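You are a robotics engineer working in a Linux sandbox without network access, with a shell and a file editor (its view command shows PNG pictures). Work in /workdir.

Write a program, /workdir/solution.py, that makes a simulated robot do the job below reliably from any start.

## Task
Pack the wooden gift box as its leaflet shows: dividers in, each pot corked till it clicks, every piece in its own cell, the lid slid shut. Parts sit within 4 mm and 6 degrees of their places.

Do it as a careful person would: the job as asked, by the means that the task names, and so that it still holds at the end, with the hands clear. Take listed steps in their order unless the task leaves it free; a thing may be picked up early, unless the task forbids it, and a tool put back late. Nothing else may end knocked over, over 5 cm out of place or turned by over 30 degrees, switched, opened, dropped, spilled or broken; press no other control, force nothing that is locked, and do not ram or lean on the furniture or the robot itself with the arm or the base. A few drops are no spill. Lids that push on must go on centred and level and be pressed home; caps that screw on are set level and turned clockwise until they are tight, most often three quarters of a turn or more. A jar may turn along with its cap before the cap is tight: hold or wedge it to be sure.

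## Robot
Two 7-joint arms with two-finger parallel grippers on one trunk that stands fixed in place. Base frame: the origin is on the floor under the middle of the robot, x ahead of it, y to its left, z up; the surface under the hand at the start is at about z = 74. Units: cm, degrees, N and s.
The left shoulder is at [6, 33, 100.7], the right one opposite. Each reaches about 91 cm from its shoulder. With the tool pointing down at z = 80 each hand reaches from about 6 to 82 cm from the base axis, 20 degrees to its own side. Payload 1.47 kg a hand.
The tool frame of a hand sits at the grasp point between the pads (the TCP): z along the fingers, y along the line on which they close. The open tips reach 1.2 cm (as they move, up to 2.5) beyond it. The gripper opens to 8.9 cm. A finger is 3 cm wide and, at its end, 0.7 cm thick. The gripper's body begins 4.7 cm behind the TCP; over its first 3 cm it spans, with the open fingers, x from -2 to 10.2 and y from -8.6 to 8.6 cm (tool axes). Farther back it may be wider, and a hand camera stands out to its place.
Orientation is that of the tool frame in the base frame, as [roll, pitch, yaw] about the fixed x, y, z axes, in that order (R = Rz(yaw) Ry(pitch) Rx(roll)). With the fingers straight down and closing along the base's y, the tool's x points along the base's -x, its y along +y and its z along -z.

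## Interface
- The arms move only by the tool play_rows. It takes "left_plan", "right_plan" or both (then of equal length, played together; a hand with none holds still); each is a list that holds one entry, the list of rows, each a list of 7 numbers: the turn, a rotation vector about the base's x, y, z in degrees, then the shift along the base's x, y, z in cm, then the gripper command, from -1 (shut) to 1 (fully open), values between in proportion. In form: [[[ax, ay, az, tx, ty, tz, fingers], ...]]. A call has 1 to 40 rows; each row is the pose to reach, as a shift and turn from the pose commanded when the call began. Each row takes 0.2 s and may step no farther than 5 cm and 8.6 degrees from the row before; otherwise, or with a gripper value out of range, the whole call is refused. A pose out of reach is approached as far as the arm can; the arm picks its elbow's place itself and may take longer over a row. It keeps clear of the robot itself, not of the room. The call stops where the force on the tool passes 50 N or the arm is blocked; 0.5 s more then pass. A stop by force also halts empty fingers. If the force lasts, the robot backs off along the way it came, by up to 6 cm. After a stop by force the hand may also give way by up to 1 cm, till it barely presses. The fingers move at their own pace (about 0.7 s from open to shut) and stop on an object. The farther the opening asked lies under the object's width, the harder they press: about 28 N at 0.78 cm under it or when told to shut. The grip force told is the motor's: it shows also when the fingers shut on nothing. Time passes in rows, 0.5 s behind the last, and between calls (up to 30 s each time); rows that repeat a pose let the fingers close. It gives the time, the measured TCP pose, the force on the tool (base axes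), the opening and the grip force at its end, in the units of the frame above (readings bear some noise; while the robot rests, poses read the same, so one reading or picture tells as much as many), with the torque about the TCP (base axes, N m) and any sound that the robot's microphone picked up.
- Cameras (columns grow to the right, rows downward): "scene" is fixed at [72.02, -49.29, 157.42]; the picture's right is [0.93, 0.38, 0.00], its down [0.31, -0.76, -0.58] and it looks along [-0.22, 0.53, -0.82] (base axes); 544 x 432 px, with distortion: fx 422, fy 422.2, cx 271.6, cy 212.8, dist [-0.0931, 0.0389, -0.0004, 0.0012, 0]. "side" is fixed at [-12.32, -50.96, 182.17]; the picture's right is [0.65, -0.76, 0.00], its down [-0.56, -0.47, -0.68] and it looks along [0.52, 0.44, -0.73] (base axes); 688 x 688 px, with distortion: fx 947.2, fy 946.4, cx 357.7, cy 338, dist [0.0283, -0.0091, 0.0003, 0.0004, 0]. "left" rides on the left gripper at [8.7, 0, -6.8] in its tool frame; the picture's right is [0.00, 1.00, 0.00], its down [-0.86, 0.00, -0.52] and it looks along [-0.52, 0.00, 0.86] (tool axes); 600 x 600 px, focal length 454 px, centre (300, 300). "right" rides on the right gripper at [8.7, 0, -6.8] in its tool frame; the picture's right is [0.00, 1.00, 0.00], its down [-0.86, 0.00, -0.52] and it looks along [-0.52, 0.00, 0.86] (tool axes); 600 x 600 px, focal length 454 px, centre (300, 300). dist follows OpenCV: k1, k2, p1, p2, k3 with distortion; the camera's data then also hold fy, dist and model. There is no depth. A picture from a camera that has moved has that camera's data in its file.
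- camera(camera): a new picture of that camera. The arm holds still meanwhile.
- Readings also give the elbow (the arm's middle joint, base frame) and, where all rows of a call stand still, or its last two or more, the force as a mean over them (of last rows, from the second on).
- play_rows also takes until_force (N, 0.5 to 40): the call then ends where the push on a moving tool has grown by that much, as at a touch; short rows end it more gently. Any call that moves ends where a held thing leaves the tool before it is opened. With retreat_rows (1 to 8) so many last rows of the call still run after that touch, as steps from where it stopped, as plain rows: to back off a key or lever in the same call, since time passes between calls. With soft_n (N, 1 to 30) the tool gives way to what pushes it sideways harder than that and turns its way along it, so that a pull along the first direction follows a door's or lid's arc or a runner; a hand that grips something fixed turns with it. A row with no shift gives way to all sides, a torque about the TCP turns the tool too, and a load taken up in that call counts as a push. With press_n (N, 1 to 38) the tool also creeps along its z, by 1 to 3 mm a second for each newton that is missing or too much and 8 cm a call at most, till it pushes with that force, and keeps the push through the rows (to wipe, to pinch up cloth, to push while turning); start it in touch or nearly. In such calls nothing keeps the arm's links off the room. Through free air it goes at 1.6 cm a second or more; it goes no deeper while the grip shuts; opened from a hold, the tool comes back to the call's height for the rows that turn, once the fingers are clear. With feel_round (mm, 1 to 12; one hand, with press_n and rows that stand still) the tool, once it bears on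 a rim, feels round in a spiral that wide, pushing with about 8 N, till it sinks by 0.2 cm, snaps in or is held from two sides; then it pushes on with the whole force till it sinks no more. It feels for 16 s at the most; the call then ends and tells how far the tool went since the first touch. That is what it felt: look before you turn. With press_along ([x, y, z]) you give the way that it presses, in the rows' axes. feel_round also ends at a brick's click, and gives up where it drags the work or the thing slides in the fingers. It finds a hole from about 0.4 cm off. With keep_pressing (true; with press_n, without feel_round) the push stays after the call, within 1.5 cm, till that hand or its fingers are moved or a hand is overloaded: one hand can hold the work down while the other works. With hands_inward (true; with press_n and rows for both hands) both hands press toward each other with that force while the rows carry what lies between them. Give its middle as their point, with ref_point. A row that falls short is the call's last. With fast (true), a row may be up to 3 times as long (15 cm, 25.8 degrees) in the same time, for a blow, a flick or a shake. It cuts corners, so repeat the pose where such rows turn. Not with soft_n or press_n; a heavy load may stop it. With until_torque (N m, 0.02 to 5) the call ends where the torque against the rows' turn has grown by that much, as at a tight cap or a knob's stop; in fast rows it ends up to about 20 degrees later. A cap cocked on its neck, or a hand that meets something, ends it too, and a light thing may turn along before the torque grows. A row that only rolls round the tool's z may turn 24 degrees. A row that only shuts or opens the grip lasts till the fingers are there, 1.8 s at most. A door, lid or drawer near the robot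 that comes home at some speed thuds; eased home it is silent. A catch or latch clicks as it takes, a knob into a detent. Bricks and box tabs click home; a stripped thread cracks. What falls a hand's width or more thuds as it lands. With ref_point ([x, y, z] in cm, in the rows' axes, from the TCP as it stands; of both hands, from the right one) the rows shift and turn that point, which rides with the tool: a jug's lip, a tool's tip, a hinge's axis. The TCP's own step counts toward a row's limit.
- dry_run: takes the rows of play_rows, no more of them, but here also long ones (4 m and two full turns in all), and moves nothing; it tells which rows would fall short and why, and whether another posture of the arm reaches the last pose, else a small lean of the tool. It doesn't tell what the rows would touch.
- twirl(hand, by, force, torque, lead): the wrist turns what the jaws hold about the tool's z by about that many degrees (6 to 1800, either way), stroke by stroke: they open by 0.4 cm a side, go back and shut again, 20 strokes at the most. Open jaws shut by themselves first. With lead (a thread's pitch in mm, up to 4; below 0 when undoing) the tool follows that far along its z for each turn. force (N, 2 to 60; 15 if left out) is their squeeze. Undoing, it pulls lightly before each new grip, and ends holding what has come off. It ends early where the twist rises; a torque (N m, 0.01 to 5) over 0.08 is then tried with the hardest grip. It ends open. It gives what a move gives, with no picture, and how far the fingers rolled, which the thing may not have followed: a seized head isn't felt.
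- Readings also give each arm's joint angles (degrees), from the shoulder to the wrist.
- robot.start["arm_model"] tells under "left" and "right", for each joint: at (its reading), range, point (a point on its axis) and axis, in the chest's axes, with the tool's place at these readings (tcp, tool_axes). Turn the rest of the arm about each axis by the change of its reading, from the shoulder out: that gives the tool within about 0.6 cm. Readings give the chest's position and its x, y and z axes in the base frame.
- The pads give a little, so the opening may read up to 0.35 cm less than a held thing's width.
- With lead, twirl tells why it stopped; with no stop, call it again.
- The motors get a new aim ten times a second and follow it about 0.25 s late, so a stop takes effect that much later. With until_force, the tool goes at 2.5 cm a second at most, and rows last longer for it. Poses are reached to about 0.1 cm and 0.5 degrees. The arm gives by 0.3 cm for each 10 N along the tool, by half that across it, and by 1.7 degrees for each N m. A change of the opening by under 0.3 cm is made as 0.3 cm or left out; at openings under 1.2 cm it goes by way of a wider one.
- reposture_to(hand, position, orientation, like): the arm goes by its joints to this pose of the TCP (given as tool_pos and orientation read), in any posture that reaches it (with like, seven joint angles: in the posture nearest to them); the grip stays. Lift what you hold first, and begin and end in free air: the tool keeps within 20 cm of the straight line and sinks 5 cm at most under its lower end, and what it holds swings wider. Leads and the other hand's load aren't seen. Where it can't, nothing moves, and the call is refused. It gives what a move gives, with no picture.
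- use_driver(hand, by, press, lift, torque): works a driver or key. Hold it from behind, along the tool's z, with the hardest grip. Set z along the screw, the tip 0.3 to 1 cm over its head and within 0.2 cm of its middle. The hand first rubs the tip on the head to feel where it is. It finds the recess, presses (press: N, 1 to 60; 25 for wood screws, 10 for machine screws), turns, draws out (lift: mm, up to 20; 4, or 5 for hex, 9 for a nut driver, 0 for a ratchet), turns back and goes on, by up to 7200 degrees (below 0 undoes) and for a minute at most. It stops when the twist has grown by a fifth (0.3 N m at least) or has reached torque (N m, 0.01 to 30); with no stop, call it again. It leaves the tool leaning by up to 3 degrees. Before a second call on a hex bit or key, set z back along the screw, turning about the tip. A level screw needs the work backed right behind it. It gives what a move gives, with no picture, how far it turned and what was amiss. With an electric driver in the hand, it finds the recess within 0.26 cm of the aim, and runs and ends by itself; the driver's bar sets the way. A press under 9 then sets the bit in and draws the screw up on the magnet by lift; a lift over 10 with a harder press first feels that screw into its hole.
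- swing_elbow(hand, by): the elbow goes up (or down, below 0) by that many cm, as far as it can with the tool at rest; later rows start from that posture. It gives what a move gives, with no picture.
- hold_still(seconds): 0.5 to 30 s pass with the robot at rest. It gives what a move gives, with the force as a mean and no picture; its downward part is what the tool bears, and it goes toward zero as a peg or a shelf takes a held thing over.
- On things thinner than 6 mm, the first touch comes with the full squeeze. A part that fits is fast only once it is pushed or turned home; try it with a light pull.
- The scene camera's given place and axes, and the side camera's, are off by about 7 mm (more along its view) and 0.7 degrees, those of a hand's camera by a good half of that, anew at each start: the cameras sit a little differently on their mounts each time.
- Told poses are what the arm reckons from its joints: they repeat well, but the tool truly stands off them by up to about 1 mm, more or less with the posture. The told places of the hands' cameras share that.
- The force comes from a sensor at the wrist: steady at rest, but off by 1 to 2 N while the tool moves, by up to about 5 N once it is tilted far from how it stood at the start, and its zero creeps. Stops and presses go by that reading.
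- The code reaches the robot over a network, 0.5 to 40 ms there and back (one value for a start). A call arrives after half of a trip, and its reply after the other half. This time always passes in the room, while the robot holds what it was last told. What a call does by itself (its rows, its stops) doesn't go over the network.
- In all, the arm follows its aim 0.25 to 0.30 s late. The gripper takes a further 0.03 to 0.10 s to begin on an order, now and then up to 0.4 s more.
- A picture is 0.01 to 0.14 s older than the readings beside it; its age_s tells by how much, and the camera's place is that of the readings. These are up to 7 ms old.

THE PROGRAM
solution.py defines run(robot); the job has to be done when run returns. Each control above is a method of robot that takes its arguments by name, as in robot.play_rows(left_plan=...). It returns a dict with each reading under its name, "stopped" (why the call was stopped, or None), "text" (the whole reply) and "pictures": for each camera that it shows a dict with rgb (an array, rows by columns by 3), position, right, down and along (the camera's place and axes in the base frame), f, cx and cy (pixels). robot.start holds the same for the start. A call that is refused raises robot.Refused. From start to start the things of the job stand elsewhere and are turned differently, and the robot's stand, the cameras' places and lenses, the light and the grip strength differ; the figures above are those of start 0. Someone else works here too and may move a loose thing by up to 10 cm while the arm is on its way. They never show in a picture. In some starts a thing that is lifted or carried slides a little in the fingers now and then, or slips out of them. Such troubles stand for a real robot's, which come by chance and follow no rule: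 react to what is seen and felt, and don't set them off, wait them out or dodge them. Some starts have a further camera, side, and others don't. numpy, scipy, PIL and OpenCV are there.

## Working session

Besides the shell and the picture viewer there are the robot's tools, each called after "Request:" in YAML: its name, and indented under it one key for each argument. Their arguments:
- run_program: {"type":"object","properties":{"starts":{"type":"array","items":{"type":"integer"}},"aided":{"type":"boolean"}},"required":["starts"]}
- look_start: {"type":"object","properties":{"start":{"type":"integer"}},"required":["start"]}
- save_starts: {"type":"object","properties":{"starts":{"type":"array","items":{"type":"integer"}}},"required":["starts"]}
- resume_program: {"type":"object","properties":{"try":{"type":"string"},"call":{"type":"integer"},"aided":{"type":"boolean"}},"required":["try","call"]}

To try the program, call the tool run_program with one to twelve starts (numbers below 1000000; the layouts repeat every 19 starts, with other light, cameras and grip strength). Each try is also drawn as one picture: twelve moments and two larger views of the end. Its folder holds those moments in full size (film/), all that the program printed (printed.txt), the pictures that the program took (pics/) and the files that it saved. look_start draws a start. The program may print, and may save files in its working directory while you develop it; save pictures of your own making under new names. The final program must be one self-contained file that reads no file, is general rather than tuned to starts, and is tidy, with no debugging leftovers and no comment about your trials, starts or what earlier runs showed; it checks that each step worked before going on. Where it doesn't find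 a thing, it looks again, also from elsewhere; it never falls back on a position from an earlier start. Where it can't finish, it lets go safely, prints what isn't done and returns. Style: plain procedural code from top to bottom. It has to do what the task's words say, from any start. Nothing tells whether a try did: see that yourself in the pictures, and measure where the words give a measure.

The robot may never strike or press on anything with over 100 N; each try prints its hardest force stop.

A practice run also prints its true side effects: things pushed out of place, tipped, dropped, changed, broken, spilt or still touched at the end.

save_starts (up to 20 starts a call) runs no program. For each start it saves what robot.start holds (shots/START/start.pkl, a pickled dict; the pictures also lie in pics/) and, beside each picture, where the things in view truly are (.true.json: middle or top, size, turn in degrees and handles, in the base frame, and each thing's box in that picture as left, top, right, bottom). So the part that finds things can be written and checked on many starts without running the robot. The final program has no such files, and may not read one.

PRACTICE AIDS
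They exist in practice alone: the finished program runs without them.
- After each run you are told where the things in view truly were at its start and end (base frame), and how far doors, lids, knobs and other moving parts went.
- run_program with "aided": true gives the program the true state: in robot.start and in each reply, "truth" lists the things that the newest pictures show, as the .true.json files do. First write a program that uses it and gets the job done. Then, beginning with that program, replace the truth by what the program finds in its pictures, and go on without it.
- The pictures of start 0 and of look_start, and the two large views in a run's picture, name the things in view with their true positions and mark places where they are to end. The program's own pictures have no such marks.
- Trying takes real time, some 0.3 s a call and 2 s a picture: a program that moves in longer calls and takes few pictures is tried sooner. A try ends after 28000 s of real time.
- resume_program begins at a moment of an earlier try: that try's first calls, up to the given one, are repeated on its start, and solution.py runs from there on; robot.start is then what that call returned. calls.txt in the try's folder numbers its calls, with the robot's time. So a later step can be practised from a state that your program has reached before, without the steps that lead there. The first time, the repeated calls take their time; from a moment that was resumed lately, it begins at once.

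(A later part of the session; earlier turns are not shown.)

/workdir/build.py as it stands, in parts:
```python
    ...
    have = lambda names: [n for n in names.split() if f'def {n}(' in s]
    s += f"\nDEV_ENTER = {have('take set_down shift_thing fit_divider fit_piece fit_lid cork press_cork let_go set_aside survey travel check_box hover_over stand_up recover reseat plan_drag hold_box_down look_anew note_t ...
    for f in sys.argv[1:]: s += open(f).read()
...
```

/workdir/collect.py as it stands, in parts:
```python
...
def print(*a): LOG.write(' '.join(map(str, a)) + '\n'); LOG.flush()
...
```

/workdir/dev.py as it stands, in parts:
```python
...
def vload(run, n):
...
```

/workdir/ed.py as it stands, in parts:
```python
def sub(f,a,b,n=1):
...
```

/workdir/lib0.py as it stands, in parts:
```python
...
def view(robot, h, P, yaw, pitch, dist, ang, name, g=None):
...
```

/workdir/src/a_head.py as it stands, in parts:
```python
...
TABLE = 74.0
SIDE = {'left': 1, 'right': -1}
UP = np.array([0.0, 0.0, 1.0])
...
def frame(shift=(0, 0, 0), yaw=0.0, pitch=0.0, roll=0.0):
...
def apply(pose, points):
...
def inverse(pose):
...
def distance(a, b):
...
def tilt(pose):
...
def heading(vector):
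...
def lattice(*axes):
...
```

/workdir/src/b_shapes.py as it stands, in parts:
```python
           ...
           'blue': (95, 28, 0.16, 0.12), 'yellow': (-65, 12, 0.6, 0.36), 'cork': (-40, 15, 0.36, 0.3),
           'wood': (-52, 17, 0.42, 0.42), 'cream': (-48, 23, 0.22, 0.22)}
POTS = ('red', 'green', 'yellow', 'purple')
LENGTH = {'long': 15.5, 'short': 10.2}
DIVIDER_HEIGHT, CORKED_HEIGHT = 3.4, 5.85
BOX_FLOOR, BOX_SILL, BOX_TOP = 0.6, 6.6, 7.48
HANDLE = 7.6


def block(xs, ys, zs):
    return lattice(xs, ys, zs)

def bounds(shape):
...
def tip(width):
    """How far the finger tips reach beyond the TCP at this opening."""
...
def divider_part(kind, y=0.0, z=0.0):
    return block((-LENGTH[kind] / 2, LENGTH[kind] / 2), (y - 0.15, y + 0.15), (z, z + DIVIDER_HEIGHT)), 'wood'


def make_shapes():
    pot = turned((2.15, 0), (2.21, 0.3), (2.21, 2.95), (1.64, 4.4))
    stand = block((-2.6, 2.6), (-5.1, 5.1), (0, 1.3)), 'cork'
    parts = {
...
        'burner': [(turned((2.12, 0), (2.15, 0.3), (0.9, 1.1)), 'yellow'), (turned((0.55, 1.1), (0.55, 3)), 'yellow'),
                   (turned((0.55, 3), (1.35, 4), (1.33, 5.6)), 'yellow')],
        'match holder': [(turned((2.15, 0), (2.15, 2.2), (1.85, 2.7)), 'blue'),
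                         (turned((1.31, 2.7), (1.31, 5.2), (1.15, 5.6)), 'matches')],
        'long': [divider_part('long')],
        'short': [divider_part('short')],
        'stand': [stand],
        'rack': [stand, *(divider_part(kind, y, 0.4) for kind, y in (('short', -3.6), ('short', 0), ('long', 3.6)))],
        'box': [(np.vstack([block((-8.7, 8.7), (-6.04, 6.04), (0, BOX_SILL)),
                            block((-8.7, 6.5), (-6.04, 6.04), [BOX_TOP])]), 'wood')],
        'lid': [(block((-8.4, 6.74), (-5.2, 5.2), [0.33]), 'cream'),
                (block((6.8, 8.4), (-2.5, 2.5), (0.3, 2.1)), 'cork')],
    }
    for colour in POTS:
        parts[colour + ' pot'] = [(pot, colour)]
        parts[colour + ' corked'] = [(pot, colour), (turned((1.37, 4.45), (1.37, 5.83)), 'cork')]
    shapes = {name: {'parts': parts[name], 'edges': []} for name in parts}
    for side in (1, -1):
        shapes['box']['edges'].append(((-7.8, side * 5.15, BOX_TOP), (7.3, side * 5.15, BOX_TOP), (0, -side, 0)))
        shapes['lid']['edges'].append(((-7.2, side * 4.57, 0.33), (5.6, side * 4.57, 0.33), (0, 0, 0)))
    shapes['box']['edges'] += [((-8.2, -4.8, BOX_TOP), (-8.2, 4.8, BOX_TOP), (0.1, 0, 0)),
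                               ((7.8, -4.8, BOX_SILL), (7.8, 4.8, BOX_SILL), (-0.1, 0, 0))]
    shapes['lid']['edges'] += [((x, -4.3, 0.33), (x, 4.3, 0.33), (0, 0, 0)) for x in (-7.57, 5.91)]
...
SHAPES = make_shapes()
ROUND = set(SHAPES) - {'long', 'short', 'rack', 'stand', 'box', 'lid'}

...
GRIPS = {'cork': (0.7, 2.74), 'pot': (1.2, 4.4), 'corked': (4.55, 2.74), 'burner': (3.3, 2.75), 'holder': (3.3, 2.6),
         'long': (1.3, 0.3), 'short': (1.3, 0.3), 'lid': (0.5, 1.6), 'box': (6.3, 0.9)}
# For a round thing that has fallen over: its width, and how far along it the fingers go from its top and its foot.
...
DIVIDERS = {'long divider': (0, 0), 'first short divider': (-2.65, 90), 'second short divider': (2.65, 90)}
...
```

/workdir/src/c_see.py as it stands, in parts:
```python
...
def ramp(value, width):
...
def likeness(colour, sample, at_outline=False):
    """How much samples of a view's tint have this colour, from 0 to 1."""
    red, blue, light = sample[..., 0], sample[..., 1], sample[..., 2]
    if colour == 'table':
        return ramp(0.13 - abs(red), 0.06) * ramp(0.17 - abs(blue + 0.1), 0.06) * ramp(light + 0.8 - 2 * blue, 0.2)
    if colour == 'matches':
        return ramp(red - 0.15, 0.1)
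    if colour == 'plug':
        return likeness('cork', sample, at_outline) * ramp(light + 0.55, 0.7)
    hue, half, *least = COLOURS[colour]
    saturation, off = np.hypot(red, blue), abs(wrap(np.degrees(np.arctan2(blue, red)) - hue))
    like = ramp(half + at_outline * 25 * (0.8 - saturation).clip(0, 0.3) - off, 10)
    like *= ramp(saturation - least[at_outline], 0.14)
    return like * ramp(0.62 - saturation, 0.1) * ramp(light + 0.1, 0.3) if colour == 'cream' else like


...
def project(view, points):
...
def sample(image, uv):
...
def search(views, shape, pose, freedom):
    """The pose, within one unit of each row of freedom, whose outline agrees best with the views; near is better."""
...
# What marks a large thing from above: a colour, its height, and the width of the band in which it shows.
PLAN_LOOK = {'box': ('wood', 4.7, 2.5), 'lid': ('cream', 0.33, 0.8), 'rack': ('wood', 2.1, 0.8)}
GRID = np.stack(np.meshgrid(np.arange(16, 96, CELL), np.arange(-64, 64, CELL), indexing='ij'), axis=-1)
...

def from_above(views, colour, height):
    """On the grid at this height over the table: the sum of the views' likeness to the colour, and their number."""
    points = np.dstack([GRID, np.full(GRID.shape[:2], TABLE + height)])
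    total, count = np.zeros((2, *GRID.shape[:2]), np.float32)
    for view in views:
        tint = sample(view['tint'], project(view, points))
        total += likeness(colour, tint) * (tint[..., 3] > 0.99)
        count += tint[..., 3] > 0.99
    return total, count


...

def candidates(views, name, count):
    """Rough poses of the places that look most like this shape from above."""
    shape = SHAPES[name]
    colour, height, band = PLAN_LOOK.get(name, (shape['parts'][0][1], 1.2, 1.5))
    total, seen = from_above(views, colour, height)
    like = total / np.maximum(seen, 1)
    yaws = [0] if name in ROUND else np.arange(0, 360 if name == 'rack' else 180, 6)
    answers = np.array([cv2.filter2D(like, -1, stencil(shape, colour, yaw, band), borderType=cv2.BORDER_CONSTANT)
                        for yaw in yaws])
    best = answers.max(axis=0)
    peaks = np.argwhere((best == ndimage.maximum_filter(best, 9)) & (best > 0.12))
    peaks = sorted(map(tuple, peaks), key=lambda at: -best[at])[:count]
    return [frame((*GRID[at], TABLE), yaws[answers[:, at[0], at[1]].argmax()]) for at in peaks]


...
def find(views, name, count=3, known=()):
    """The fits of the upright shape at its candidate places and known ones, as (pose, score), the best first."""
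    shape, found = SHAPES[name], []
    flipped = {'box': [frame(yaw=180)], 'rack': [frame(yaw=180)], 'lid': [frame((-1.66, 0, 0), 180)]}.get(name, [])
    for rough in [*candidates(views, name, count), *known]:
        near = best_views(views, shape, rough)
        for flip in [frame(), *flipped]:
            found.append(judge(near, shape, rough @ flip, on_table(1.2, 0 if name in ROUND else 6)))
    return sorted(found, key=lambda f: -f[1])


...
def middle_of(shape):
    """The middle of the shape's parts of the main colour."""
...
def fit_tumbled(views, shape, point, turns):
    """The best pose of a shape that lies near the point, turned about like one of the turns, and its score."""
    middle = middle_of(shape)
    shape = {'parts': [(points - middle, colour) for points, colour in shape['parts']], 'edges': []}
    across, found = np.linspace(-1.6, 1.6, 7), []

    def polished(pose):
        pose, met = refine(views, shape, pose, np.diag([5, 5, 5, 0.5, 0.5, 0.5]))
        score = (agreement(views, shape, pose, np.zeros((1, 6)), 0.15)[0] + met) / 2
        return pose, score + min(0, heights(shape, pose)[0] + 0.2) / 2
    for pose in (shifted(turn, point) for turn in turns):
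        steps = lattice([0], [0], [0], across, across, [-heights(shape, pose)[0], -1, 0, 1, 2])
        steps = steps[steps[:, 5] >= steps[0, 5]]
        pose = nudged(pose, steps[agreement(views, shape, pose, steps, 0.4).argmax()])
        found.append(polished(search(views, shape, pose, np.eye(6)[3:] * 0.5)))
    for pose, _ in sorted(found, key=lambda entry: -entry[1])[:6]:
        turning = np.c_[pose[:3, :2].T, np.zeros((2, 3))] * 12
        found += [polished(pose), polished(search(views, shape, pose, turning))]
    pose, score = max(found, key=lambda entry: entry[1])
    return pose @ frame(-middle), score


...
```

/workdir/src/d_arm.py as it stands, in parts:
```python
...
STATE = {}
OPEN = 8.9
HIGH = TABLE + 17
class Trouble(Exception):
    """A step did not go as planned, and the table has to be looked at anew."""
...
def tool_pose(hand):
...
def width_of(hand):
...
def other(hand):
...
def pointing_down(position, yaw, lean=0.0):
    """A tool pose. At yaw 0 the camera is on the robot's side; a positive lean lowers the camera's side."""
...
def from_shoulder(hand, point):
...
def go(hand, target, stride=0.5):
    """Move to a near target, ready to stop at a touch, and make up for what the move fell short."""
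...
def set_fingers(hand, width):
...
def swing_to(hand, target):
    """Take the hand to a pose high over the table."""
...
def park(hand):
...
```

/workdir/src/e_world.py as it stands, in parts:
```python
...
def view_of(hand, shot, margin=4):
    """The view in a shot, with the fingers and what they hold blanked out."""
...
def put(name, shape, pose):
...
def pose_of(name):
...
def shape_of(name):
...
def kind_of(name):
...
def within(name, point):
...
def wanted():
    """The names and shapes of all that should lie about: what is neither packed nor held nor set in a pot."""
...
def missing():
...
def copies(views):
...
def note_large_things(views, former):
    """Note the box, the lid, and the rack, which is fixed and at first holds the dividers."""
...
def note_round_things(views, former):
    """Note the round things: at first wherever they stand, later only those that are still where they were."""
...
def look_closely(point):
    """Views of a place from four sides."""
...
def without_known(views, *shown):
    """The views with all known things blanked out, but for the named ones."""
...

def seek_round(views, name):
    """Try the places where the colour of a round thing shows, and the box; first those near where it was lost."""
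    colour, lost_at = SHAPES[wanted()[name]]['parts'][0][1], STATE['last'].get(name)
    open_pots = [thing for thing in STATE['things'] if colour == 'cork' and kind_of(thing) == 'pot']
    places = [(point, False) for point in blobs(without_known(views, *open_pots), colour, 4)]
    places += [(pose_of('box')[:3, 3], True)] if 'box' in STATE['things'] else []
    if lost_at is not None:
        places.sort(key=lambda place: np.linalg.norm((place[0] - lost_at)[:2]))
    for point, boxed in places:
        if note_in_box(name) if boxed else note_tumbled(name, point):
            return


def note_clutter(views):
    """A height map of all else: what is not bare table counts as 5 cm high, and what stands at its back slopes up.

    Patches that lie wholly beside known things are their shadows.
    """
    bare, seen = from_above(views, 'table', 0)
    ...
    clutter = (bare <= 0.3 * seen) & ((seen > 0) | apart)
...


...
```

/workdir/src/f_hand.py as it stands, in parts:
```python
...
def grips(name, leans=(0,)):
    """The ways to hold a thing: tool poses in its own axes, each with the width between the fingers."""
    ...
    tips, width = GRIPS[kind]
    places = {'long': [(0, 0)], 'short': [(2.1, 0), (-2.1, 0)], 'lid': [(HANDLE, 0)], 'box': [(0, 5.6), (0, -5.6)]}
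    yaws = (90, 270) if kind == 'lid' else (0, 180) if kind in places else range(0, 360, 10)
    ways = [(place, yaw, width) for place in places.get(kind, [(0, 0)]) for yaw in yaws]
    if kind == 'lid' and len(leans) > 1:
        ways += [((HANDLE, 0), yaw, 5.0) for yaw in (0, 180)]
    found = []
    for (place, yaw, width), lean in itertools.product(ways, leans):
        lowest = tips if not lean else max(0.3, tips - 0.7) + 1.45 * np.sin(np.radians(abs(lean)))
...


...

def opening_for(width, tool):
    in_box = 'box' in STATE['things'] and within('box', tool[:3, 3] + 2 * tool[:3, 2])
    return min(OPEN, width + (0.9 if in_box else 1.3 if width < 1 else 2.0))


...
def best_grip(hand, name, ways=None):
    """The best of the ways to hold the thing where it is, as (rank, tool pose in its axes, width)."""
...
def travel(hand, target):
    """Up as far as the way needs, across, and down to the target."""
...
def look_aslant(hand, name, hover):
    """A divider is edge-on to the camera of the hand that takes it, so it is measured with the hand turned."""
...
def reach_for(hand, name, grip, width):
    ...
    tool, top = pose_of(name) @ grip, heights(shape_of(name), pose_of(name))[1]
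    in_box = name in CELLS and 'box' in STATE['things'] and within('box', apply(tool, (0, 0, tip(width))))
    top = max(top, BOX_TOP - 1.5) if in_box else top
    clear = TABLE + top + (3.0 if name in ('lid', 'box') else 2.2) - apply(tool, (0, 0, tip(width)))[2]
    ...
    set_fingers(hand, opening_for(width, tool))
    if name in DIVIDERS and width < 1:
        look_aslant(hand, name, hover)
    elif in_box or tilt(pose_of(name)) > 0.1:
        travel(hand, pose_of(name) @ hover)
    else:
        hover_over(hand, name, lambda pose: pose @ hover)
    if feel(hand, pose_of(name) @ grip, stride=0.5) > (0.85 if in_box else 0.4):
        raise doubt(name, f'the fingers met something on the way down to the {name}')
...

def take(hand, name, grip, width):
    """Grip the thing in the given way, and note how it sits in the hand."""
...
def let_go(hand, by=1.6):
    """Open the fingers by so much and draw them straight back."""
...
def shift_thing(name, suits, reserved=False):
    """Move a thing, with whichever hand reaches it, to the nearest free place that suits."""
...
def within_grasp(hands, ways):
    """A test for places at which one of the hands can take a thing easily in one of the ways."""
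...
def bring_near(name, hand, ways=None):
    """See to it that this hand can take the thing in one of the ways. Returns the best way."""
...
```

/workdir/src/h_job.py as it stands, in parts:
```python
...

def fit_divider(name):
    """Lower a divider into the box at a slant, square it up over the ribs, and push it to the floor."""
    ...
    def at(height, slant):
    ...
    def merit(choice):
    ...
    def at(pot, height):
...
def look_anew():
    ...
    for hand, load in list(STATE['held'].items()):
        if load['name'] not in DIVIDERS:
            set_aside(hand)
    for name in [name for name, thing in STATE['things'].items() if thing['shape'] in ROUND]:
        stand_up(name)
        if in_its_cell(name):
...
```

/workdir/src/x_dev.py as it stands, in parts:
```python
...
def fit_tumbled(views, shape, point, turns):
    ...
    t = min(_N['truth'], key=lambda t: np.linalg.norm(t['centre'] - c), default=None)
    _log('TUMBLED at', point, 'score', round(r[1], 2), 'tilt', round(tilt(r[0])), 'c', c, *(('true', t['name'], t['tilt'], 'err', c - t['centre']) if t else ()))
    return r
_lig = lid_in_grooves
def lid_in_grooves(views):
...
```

```bash
cd /workdir && python3 - <<'E'
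exec(open('ed.py').read())
sub('b_shapes.py', ''''wood': (-52, 17, 0.42, 0.42), 'cream': (-48, 23, 0.22, 0.22)}''', ''''wood': (-52, 17, 0.42, 0.42), 'ply': (-49, 12, 0.38, 0.36), 'cream': (-48, 23, 0.22, 0.22)}''')
sub('b_shapes.py', "(z, z + DIVIDER_HEIGHT)), 'wood'", "(z, z + DIVIDER_HEIGHT)), 'ply'")
sub('b_shapes.py', '''HANDLE = 7.6
''', '''HANDLE = 7.6
# Where the notches of a divider are, and its upright pose in the axes of the same divider lying flat.
NOTCHES = {'long': lattice((-2.65, 2.65), [0], (2.3, 2.6, 2.9)), 'short': lattice([0], [0], (0.5, 0.8, 1.1))}
LAID = frame((0, -DIVIDER_HEIGHT / 2, 0.15), roll=-90)
''')
sub('b_shapes.py', '''        'long': [divider_part('long')],
        'short': [divider_part('short')],
''', '')
sub('b_shapes.py', '''    for colour in POTS:
''', '''    for kind in LENGTH:
        parts[kind] = [divider_part(kind)]
        parts[kind + ' flat'] = [(apply(LAID, divider_part(kind)[0]), 'ply')]
    for colour in POTS:
''')
sub('b_shapes.py', "ROUND = set(SHAPES) - {'long', 'short', 'rack', 'stand', 'box', 'lid'}", "ROUND = {name for name in SHAPES if len(SHAPES[name]['parts'][0][0]) > 48}")
sub('b_shapes.py', "'short': (1.3, 0.3), 'lid'", "'short': (1.3, 0.3), 'flat': (0.02, 3.4), 'lid'")
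sub('c_see.py', '''    return like * ramp(0.62 - saturation, 0.1) * ramp(light + 0.1, 0.3) if colour == 'cream' else like
''', '''    if colour == 'cream':
        return like * ramp(0.62 - saturation, 0.1) * ramp(light + 0.1, 0.3)
    return like * ramp(0.66 - saturation, 0.08) if colour == 'ply' else like
''')
sub('c_see.py', "'rack': ('wood', 2.1, 0.8)}", "'rack': ('ply', 2.1, 0.8),\n             'long flat': ('ply', 0.3, 1.3), 'short flat': ('ply', 0.3, 1.3)}")
sub('c_see.py', '''def candidates(views, name, count):
    """Rough poses of the places that look most like this shape from above."""''', '''def candidates(views, name, count, lift=0.0):
    """Rough poses, so far over the table, of the places that look most like this shape from above, with their merit."""''')
sub('c_see.py', "from_above(views, colour, height)\n    like = total", "from_above(views, colour, height + lift)\n    like = total")
sub('c_see.py', "    return [frame((*GRID[at], TABLE), yaws[answers[:, at[0], at[1]].argmax()]) for at in peaks]", "    return [(frame((*GRID[at], TABLE + lift), yaws[answers[:, at[0], at[1]].argmax()]), best[at]) for at in peaks]")
sub('c_see.py', "for rough in [*candidates(views, name, count), *known]:", "for rough in [pose for pose, _ in candidates(views, name, count)] + list(known):")
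sub('c_see.py', '''    shape = {'parts': [(points - middle, colour) for points, colour in shape['parts']], 'edges': []}
''', '''    shape = {'parts': [(points - middle, colour) for points, colour in shape['parts']],
             'edges': [(start - middle, end - middle, open_side) for start, end, open_side in shape['edges']]}
''')
sub('c_see.py', '''        turning = np.c_[pose[:3, :2].T, np.zeros((2, 3))] * 12
        found += [polished(pose), polished(search(views, shape, pose, turning))]
''', '''        turning = np.c_[pose[:3, :3].T, np.zeros((3, 3))] * 10
        found += [polished(pose), polished(search(views, shape, search(views, shape, pose, turning), np.eye(6)[3:] * 0.5))]
''')
f='/workdir/src/c_see.py'; s=open(f).read()
s+='''

def raised_candidates(views, name, count):
    """The best rough poses of a flat thing at any height up to the top of the box, apart from each other."""
    found = [entry for lift in np.arange(0, 8, 1.25) for entry in candidates(views, name, count, lift)]
    poses = [pose for pose, _ in sorted(found, key=lambda entry: -entry[1])]
    return [pose for k, pose in enumerate(poses) if all(distance(pose, better) > 5 for better in poses[:k])][:count]


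def levelled(pose):
    """The measured pose of a flat thing; level if it nearly is, and then on the table if it nearly is."""
    if tilt(pose) > 3:
        return pose
    return frame((*pose[:2, 3], TABLE if pose[2, 3] < TABLE + 0.3 else pose[2, 3]), heading(pose[:3, 0]))


def notch_contrast(views, kind, upright):
    """How much the places of the notches differ from the wood beside them, if the divider has this upright pose."""
    def contrast(view, along):
        spots = [project(view, apply(upright, NOTCHES[kind] + (along + aside, 0, 0))) for aside in (0, -0.6, 0.6)]
        notch, before, after = (sample(view['tint'], uv) for uv in spots)
        shown = np.minimum(before[:, 3], after[:, 3]) > 0.99
        return (shown * np.linalg.norm(notch - (before + after) / 2, axis=1)).mean()
    return sum(max(contrast(view, along) for along in np.linspace(-0.3, 0.3, 7)) for view in views)
'''
open(f,'w').write(s)

f='/workdir/src/e_world.py'; s=open(f).read()
a=s.index('def note_clutter(')
s=s[:a]+'''def note_divider(views, name, pose):
    """Note a divider that was measured as a flat plate: by its notches which way it is up, and whether it stands."""
    kind = wanted()[name]
    ways = [pose @ frame((0, 0, 0.15)) @ turn @ frame((0, 0, -0.15)) for turn in (frame(), frame(roll=180))]
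    pose = max(ways, key=lambda way: notch_contrast(views, kind, way @ LAID))
    if abs(pose[2, 2]) < 0.6:
        put(name, kind, levelled(pose @ LAID))
    else:
        put(name, kind + ' flat', levelled(pose if pose[2, 2] > 0 else pose @ frame((0, 0, 0.3), pitch=180)))


def seek_flat(views, name):
    """Look closely for a divider or the lid, which may lie on other things or lean on them."""
    shape = 'lid' if name == 'lid' else wanted()[name] + ' flat'
    shown = [thing for thing in STATE['things'] if thing in ('box', 'stand')]
    if name == 'lid':
        slopes = lattice((0, 180), (0, -17, 17, -34, 34), (0, -22, 22, -44, 44))
    else:
        slopes = lattice([0], (0, -12, 12, -25, 25, -40, 40), range(0, 180, 20))
    places = [pose[:3, 3] for pose in raised_candidates(without_known(views, *shown), shape, 3)]
    places += [pose_of(thing)[:3, 3] + 3 * UP for thing in shown]
    for point in sorted(places, key=lambda place: np.linalg.norm((place - STATE['last'].get(name, place))[:2])):
        near = look_closely(point)
        fits = [fit_tumbled(near, SHAPES[shape], apply(rough, middle_of(SHAPES[shape])),
                            [frame(yaw=heading(rough[:3, 0])) @ frame((0, 0, 0), *slope) for slope in slopes])
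                for rough in raised_candidates(without_known(near, *shown), shape, 2)]
        pose, score = max(fits, key=lambda found: found[1], default=(None, 0))
        if score > 0.48 and distance(pose, frame(point)) < 12:
            return put(name, shape, levelled(pose)) if name == 'lid' else note_divider(near, name, pose)


'''+s[a:]
s=s.replace('''                seek_round(views, name)
''','''                seek_round(views, name)
            elif name not in ('box', 'stand'):
                seek_flat(views, name)
''')
open(f,'w').write(s)

f='/workdir/src/f_hand.py'; s=open(f).read()
a=s.index("    places = {'long'"); b=s.index("    if kind == 'lid' and len(leans)")
s=s[:a]+'''    places = {'long': [(0, 0)], 'short': [(2.1, 0), (-2.1, 0)], 'lid': [(HANDLE, 0)], 'box': [(0, 5.6), (0, -5.6)]}
    if kind == 'flat':
        half, leans = bounds(shape_of(name))[1][0], (0,)
        places[kind] = [(end * (half - inset), 0) for end in (1, -1) for inset in (2.4, 0.8)]
    yaws = (90, 270) if kind == 'lid' else (0, 180) if kind in places else range(0, 360, 10)
    ways = [(place, yaw, width) for place in places.get(kind, [(0, 0)]) for yaw in yaws]
'''+s[b:]
s=s.replace('''    if name in DIVIDERS and width < 1:
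        look_aslant(hand, name, hover)
    elif in_box or tilt(pose_of(name)) > 0.1:
        travel(hand, pose_of(name) @ hover)
''','''    if in_box or tilt(pose_of(name)) > 0.1:
        travel(hand, pose_of(name) @ hover)
    elif kind_of(name) in LENGTH:
        look_aslant(hand, name, hover)
''')
s=s.replace("    in_box = name in CELLS and 'box' in STATE['things'] and within('box', apply(tool, (0, 0, tip(width))))\n","    in_box = name not in ('box', 'lid') and is_in_box(tool)\n")
s=s.replace('''def opening_for(width, tool):
    in_box = 'box' in STATE['things'] and within('box', tool[:3, 3] + 2 * tool[:3, 2])
    return min(OPEN, width + (0.9 if in_box else 1.3 if width < 1 else 2.0))
''','''def is_in_box(tool):
    return 'box' in STATE['things'] and within('box', tool[:3, 3] + 2.3 * tool[:3, 2])


def opening_for(width, tool):
    return min(OPEN, width + (1.3 if width < 1.7 else 0.9 if is_in_box(tool) else 2.0))
''')
s+='''

def hand_over(giver):
    """Pass a divider, held by its edges, to the other hand, which takes it by its faces. Both hands lean outwards."""
    taker, load = other(giver), STATE['held'][giver]
    kind, by_edges = load['shape'].split()[0], inverse(LAID) @ load['grip']
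    middle = frame((44, 0, HIGH), roll=-45 * SIDE[taker]) @ frame((0, 0, -DIVIDER_HEIGHT / 2))
    pose = min((middle, middle @ frame(yaw=180)), key=lambda pose: (pose @ by_edges)[2, 2])
    tips, width = GRIPS[kind]
    place = (-2.1 * np.sign(by_edges[0, 3]) * (kind == 'short'), 0, tips + tip(width))
    by_faces = max((pointing_down(place, yaw) for yaw in (0, 180)), key=lambda grip: (pose @ grip)[0, 0])
    swing_to(giver, pose @ by_edges)
    go(giver, pose @ by_edges)
    set_fingers(taker, width + 2.0)
    swing_to(taker, pose @ by_faces @ frame((0, 0, -8)))
    go(taker, tool_pose(giver) @ inverse(by_edges) @ by_faces)
    set_fingers(taker, 0)
    if abs(width_of(taker) - width) > width / 2:
        raise Trouble(f"the {taker} hand did not get hold of the {load['name']}")
    let_go(giver)
    del STATE['things'][load['name']]
    STATE['held'][taker] = {**load, 'shape': kind, 'grip': by_faces, 'width': width_of(taker)}
    park(giver)
    swing_to(taker, pointing_down((44, 8 * SIDE[taker], HIGH + 3), 180))
'''
open(f,'w').write(s)

sub('h_job.py', '''def fit_divider(name):''', '''def pick_up_divider(name):
    """Bring a divider that lies flat upright into the hand that reaches the box best."""
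    taker = min(SIDE, key=lambda hand: np.linalg.norm(from_shoulder(hand, pose_of('box')[:3, 3])))
    giver = other(taker)
    if best_grip(giver, name)[0] < 0 < best_grip(taker, name)[0]:
        shift_thing(name, within_grasp([giver], grips(name)))
    take(giver, name, *bring_near(name, giver))
    hand_over(giver)


def fit_divider(name):''')
sub('h_job.py', '''    for name in [name for name, thing in STATE['things'].items() if thing['shape'] in ROUND]:
''', '''    for name in [name for name in STATE['things'] if kind_of(name) == 'flat']:
        pick_up_divider(name)
    for name in [name for name, thing in STATE['things'].items() if thing['shape'] in ROUND]:
''')
sub('h_job.py', '''        if load['name'] not in DIVIDERS:
''', '''        if load['shape'] not in LENGTH:
''')
sub('x_dev.py', "'err', c - t['centre']) if t else ()))\n    return r\n_lig", "'err', c - t['centre']) if t else ()))\n    return r\n_lig")
E
grep -n "kind_of(name)\]\[1\]" src/h_job.py; sed -i "s/note_tumbled hand_over/note_tumbled note_in_box seek_flat note_divider pick_up_divider hand_over/" build.py
cat > tmp/t6.py <<'E'
exec(open('/workdir/dev.py').read())
import multiprocessing as mp
def one(run):
    S=pickle.load(open(sorted(glob.glob(f'runs/{run}/s*.pkl'))[0],'rb')); V=[]; T=[]
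    for n in range(1,17):
        d=vload(run,n); STATE['lens']=S['lens']; V.append(view_of(d['hand'],d['shot'])); T+=d['truth']
    STATE.update(things={},held={},corked={},packed=[],clicked=[],contents=[],last={}); rest=copies(V); sc={}
    global note_best
    nb=globals().setdefault('_nb',note_best)
    def note_best(name,found):
        nb(name,found)
        if name in STATE['things']: sc[name]=[round(s,2) for p,s in found if np.allclose(p,pose_of(name))][0]
    note_large_things(rest,{}); note_round_things(rest,{}); err={}
    for n,t in STATE['things'].items():
        c=apply(t['pose'],np.mean(bounds(SHAPES[t['shape']]),axis=0)); 
        if n!='stand': err[n]=min(np.linalg.norm((u['centre']-c)[:2]) for u in T)
    return run,missing(),'min score',min(sc.items(),key=lambda k:k[1]),'rack',sc.get('stand'),'worst',[(n,round(e,2)) for n,e in err.items() if e>0.3]
with mp.Pool(2) as p:
    for r in p.imap(one,[d.split('/')[-1] for a in sys.argv[1:] for d in sorted(glob.glob(f'/workdir/runs/{a}*'))]): print(*r)
E
python3 tmp/t6.py 011 012 | sed 's/np.float64//g'
```

```text
27:        take(hand, name, grip, GRIPS[kind_of(name)][1])
011_start1 [] min score ('green pot', (0.65)) rack 0.75 worst []
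011_start10 [] min score ('burner', (0.69)) rack 0.77 worst []
011_start11 [] min score ('green pot', (0.69)) rack 0.7 worst []
011_start12 [] min score ('burner', (0.66)) rack 0.76 worst []
011_start2 [] min score ('burner', (0.67)) rack 0.71 worst []
011_start3 [] min score ('burner', (0.67)) rack 0.76 worst []
011_start4 [] min score ('burner', (0.67)) rack 0.73 worst []
011_start5 [] min score ('burner', (0.66)) rack 0.78 worst []
011_start6 [] min score ('green pot', (0.48)) rack 0.77 worst []
011_start7 [] min score ('purple pot', (0.68)) rack 0.76 worst []
011_start8 [] min score ('green pot', (0.67)) rack 0.76 worst []
011_start9 [] min score ('burner', (0.65)) rack 0.74 worst []
012_start13 [] min score ('burner', (0.71)) rack 0.74 worst []
012_start14 [] min score ('burner', (0.69)) rack 0.76 worst []
012_start15 [] min score ('burner', (0.68)) rack 0.74 worst []
012_start16 [] min score ('burner', (0.71)) rack 0.79 worst []
012_start17 [] min score ('purple pot', (0.65)) rack 0.69 worst []
012_start18 [] min score ('burner', (0.66)) rack 0.68 worst []
```

```bash
cd /workdir && wc -l src/*.py && cat mk.sh lg.sh sm.sh && cat src/a_head.py src/b_shapes.py
```

```text
   70 src/a_head.py
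  101 src/b_shapes.py
  383 src/c_see.py
  163 src/d_arm.py
  396 src/e_world.py
  316 src/f_hand.py
  130 src/g_box.py
  251 src/h_job.py
  101 src/x_dev.py
 1911 total
#!/bin/bash
# mk.sh "kinds" p rowmin rowmax seed  -> dev build with injected drops
echo "KINDS='$1'.split(); P_DROP=$2; ROWS=($3,$4); SEED='$5'" > /workdir/tmp/inj_cfg.py
cd /workdir && python3 build.py tmp/inj_cfg.py tmp/inject.py $6
#!/bin/bash
# lg.sh RUN FROMREGEX NLINES [all]
f=/workdir/runs/$1/log.txt
if [ "$4" = all ]; then sed -n "/$2/,\$p" $f | head -$3 | sed -e 's/  */ /g' -e 's/ j \[[^]]*\]//' -e "s/{'until_force': \([0-9]*\)}/uf\1/" -e 's/, / /g' | cut -c1-200
else sed -n "/$2/,\$p" $f | grep -v -e ' \. [0-9]' -e travel -e hover_over -e check_place -e let_go | head -$3 | sed -e 's/  */ /g' | cut -c1-180; fi
#!/bin/bash
# sm.sh RUNPREFIX [regex]  short summary of events
for d in $(ls -d /workdir/runs/$1* | sort -V); do echo "== $(basename $d) $(grep -h VERDICT $d/log.txt | sed 's/.*VERDICT//' | cut -c1-110)"; grep -E "${2:-INJECT|TROUBLE|TUMBLED|Error}" $d/log.txt | grep -v 'slipped out' | sed -e 's/  */ /g' -e 's/\[ /[/g' | cut -c1-150; done
"""Pack the wooden gift box: dividers, corked pots, burner and match holder, then the lid.

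Lengths are in cm, angles in degrees, poses are 4 x 4 matrices in the base frame.
"""
import itertools

import cv2
import numpy as np
from scipy import ndimage
from scipy.optimize import least_squares
from scipy.spatial.transform import Rotation

TABLE = 74.0
SIDE = {'left': 1, 'right': -1}
UP = np.array([0.0, 0.0, 1.0])


# ---------------------------------------------------------------- poses

def frame(shift=(0, 0, 0), yaw=0.0, pitch=0.0, roll=0.0):
    pose = np.eye(4)
    pose[:3, :3] = Rotation.from_euler('xyz', [roll, pitch, yaw], degrees=True).as_matrix()
    pose[:3, 3] = shift
    return pose


def apply(pose, points):
    return np.asarray(points, float) @ pose[:3, :3].T + pose[:3, 3]


def inverse(pose):
    return np.linalg.inv(pose)


def shifted(pose, shift):
    return frame(shift) @ pose


def nudged(pose, step):
    """The pose turned about its origin by the rotation vector step[:3] and shifted by step[3:]."""
    moved = pose.copy()
    moved[:3, :3] = Rotation.from_rotvec(step[:3], degrees=True).as_matrix() @ pose[:3, :3]
    moved[:3, 3] += step[3:]
    return moved


def step_between(a, b):
    turn = Rotation.from_matrix(b[:3, :3] @ a[:3, :3].T).as_rotvec(degrees=True)
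    return np.r_[turn, b[:3, 3] - a[:3, 3]]


def distance(a, b):
    return np.linalg.norm(a[:3, 3] - b[:3, 3])


def tilt(pose):
    return np.degrees(np.arccos(np.clip(pose[2, 2], -1, 1)))


def heading(vector):
    return np.degrees(np.arctan2(vector[1], vector[0]))


def wrap(angle):
    return (angle + 180) % 360 - 180


def lattice(*axes):
    return np.array(list(itertools.product(*axes)), float)


# ---------------------------------------------------------------- shapes
# A shape has convex parts (points, colour), the main one first, and further edges (start, end, open side).

# Against the colour of the table: hue, its half width, and the least saturation in a thing's middle and at its
# outline, where glossy things fade.
COLOURS = {'red': (-8, 14, 0.45, 0.3), 'green': (-130, 21, 0.22, 0.15), 'purple': (42, 23, 0.22, 0.15),
           'blue': (95, 28, 0.16, 0.12), 'yellow': (-65, 12, 0.6, 0.36), 'cork': (-40, 15, 0.36, 0.3),
           'wood': (-52, 17, 0.42, 0.42), 'ply': (-49, 12, 0.38, 0.36), 'cream': (-48, 23, 0.22, 0.22)}
POTS = ('red', 'green', 'yellow', 'purple')
LENGTH = {'long': 15.5, 'short': 10.2}
DIVIDER_HEIGHT, CORKED_HEIGHT = 3.4, 5.85
BOX_FLOOR, BOX_SILL, BOX_TOP = 0.6, 6.6, 7.48
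HANDLE = 7.6
# Where the notches of a divider are, and its upright pose in the axes of the same divider lying flat.
NOTCHES = {'long': lattice((-2.65, 2.65), [0], (2.3, 2.6, 2.9)), 'short': lattice([0], [0], (0.5, 0.8, 1.1))}
LAID = frame((0, -DIVIDER_HEIGHT / 2, 0.15), roll=-90)


def block(xs, ys, zs):
    return lattice(xs, ys, zs)


def bounds(shape):
    points = np.vstack([points for points, _ in shape['parts']])
    return points.min(axis=0), points.max(axis=0)


def heights(shape, pose):
    """How far over the table the shape begins and ends at this pose."""
    z = np.concatenate([apply(pose, points)[:, 2] for points, _ in shape['parts']]) - TABLE
    return z.min(), z.max()


def turned(*profile):
    """Rings round the z axis, one for each (radius, height)."""
    angle = np.radians(np.arange(0, 360, 7.5))
    return np.vstack([np.c_[r * np.cos(angle), r * np.sin(angle), np.full(48, z)] for r, z in profile])


def tip(width):
    """How far the finger tips reach beyond the TCP at this opening."""
    return np.sqrt(5.5 ** 2 - (width / 2 - 0.9) ** 2) - 3.054


def divider_part(kind, y=0.0, z=0.0):
    return block((-LENGTH[kind] / 2, LENGTH[kind] / 2), (y - 0.15, y + 0.15), (z, z + DIVIDER_HEIGHT)), 'ply'


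def make_shapes():
    pot = turned((2.15, 0), (2.21, 0.3), (2.21, 2.95), (1.64, 4.4))
    stand = block((-2.6, 2.6), (-5.1, 5.1), (0, 1.3)), 'cork'
    parts = {
        'cork': [(turned((1.37, 0.7), (1.37, 2.08)), 'cork'), (turned((1.0, 0), (1.15, 0.3), (1.15, 0.7)), 'plug')],
        'burner': [(turned((2.12, 0), (2.15, 0.3), (0.9, 1.1)), 'yellow'), (turned((0.55, 1.1), (0.55, 3)), 'yellow'),
                   (turned((0.55, 3), (1.35, 4), (1.33, 5.6)), 'yellow')],
        'match holder': [(turned((2.15, 0), (2.15, 2.2), (1.85, 2.7)), 'blue'),
                         (turned((1.31, 2.7), (1.31, 5.2), (1.15, 5.6)), 'matches')],
        'stand': [stand],
        'rack': [stand, *(divider_part(kind, y, 0.4) for kind, y in (('short', -3.6), ('short', 0), ('long', 3.6)))],
        'box': [(np.vstack([block((-8.7, 8.7), (-6.04, 6.04), (0, BOX_SILL)),
                            block((-8.7, 6.5), (-6.04, 6.04), [BOX_TOP])]), 'wood')],
        'lid': [(block((-8.4, 6.74), (-5.2, 5.2), [0.33]), 'cream'),
                (block((6.8, 8.4), (-2.5, 2.5), (0.3, 2.1)), 'cork')],
    }
    for kind in LENGTH:
        parts[kind] = [divider_part(kind)]
        parts[kind + ' flat'] = [(apply(LAID, divider_part(kind)[0]), 'ply')]
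    for colour in POTS:
        parts[colour + ' pot'] = [(pot, colour)]
        parts[colour + ' corked'] = [(pot, colour), (turned((1.37, 4.45), (1.37, 5.83)), 'cork')]
    shapes = {name: {'parts': parts[name], 'edges': []} for name in parts}
    for side in (1, -1):
        shapes['box']['edges'].append(((-7.8, side * 5.15, BOX_TOP), (7.3, side * 5.15, BOX_TOP), (0, -side, 0)))
        shapes['lid']['edges'].append(((-7.2, side * 4.57, 0.33), (5.6, side * 4.57, 0.33), (0, 0, 0)))
    shapes['box']['edges'] += [((-8.2, -4.8, BOX_TOP), (-8.2, 4.8, BOX_TOP), (0.1, 0, 0)),
                               ((7.8, -4.8, BOX_SILL), (7.8, 4.8, BOX_SILL), (-0.1, 0, 0))]
    shapes['lid']['edges'] += [((x, -4.3, 0.33), (x, 4.3, 0.33), (0, 0, 0)) for x in (-7.57, 5.91)]
    return shapes


SHAPES = make_shapes()
ROUND = {name for name in SHAPES if len(SHAPES[name]['parts'][0][0]) > 48}

BOX_WALLS = [block((-8.7, 8.7), (-6.04, 6.04), (0, BOX_FLOOR)),
             block((-8.7, 8.7), (5.15, 6.04), (0, BOX_TOP)), block((-8.7, 8.7), (-6.04, -5.15), (0, BOX_TOP)),
             block((-8.7, -7.8), (-6.04, 6.04), (0, BOX_TOP)), block((7.8, 8.7), (-6.04, 6.04), (0, BOX_SILL))]

# For each kind of shape: the height of the finger tips over its foot, and its width there.
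GRIPS = {'cork': (0.7, 2.74), 'pot': (1.2, 4.4), 'corked': (4.55, 2.74), 'burner': (3.3, 2.75), 'holder': (3.3, 2.6),
         'long': (1.3, 0.3), 'short': (1.3, 0.3), 'flat': (0.02, 3.4), 'lid': (0.5, 1.6), 'box': (6.3, 0.9)}
# For a round thing that has fallen over: its width, and how far along it the fingers go from its top and its foot.
BANDS = {'cork': [(2.74, 0.25, 1.85)], 'pot': [(4.4, 0.8, 3.3)], 'corked': [(4.4, 0.8, 3.3), (2.74, 4.55, None)],
         'burner': [(2.75, 3.3, None), (4.3, None, 1.5)], 'holder': [(4.3, 0.3, 2.6), (2.6, 3.0, None)]}
# Where each piece goes, in the box's axes (x points to the end where the lid enters), in the leaflet's order.
DIVIDERS = {'long divider': (0, 0), 'first short divider': (-2.65, 90), 'second short divider': (2.65, 90)}
CELLS = {'red pot': (-5.3, 2.65), 'green pot': (5.3, 2.65), 'burner': (0, -2.65), 'match holder': (0, 2.65),
         'yellow pot': (-5.3, -2.65), 'purple pot': (5.3, -2.65)}
# The lid's middle along the box: when it is shut, when its far edge is on the sill, and when it rests on the rims.
LID_SHUT, LID_OUT, LID_REST = 0.25, 16.65, -1.5
```

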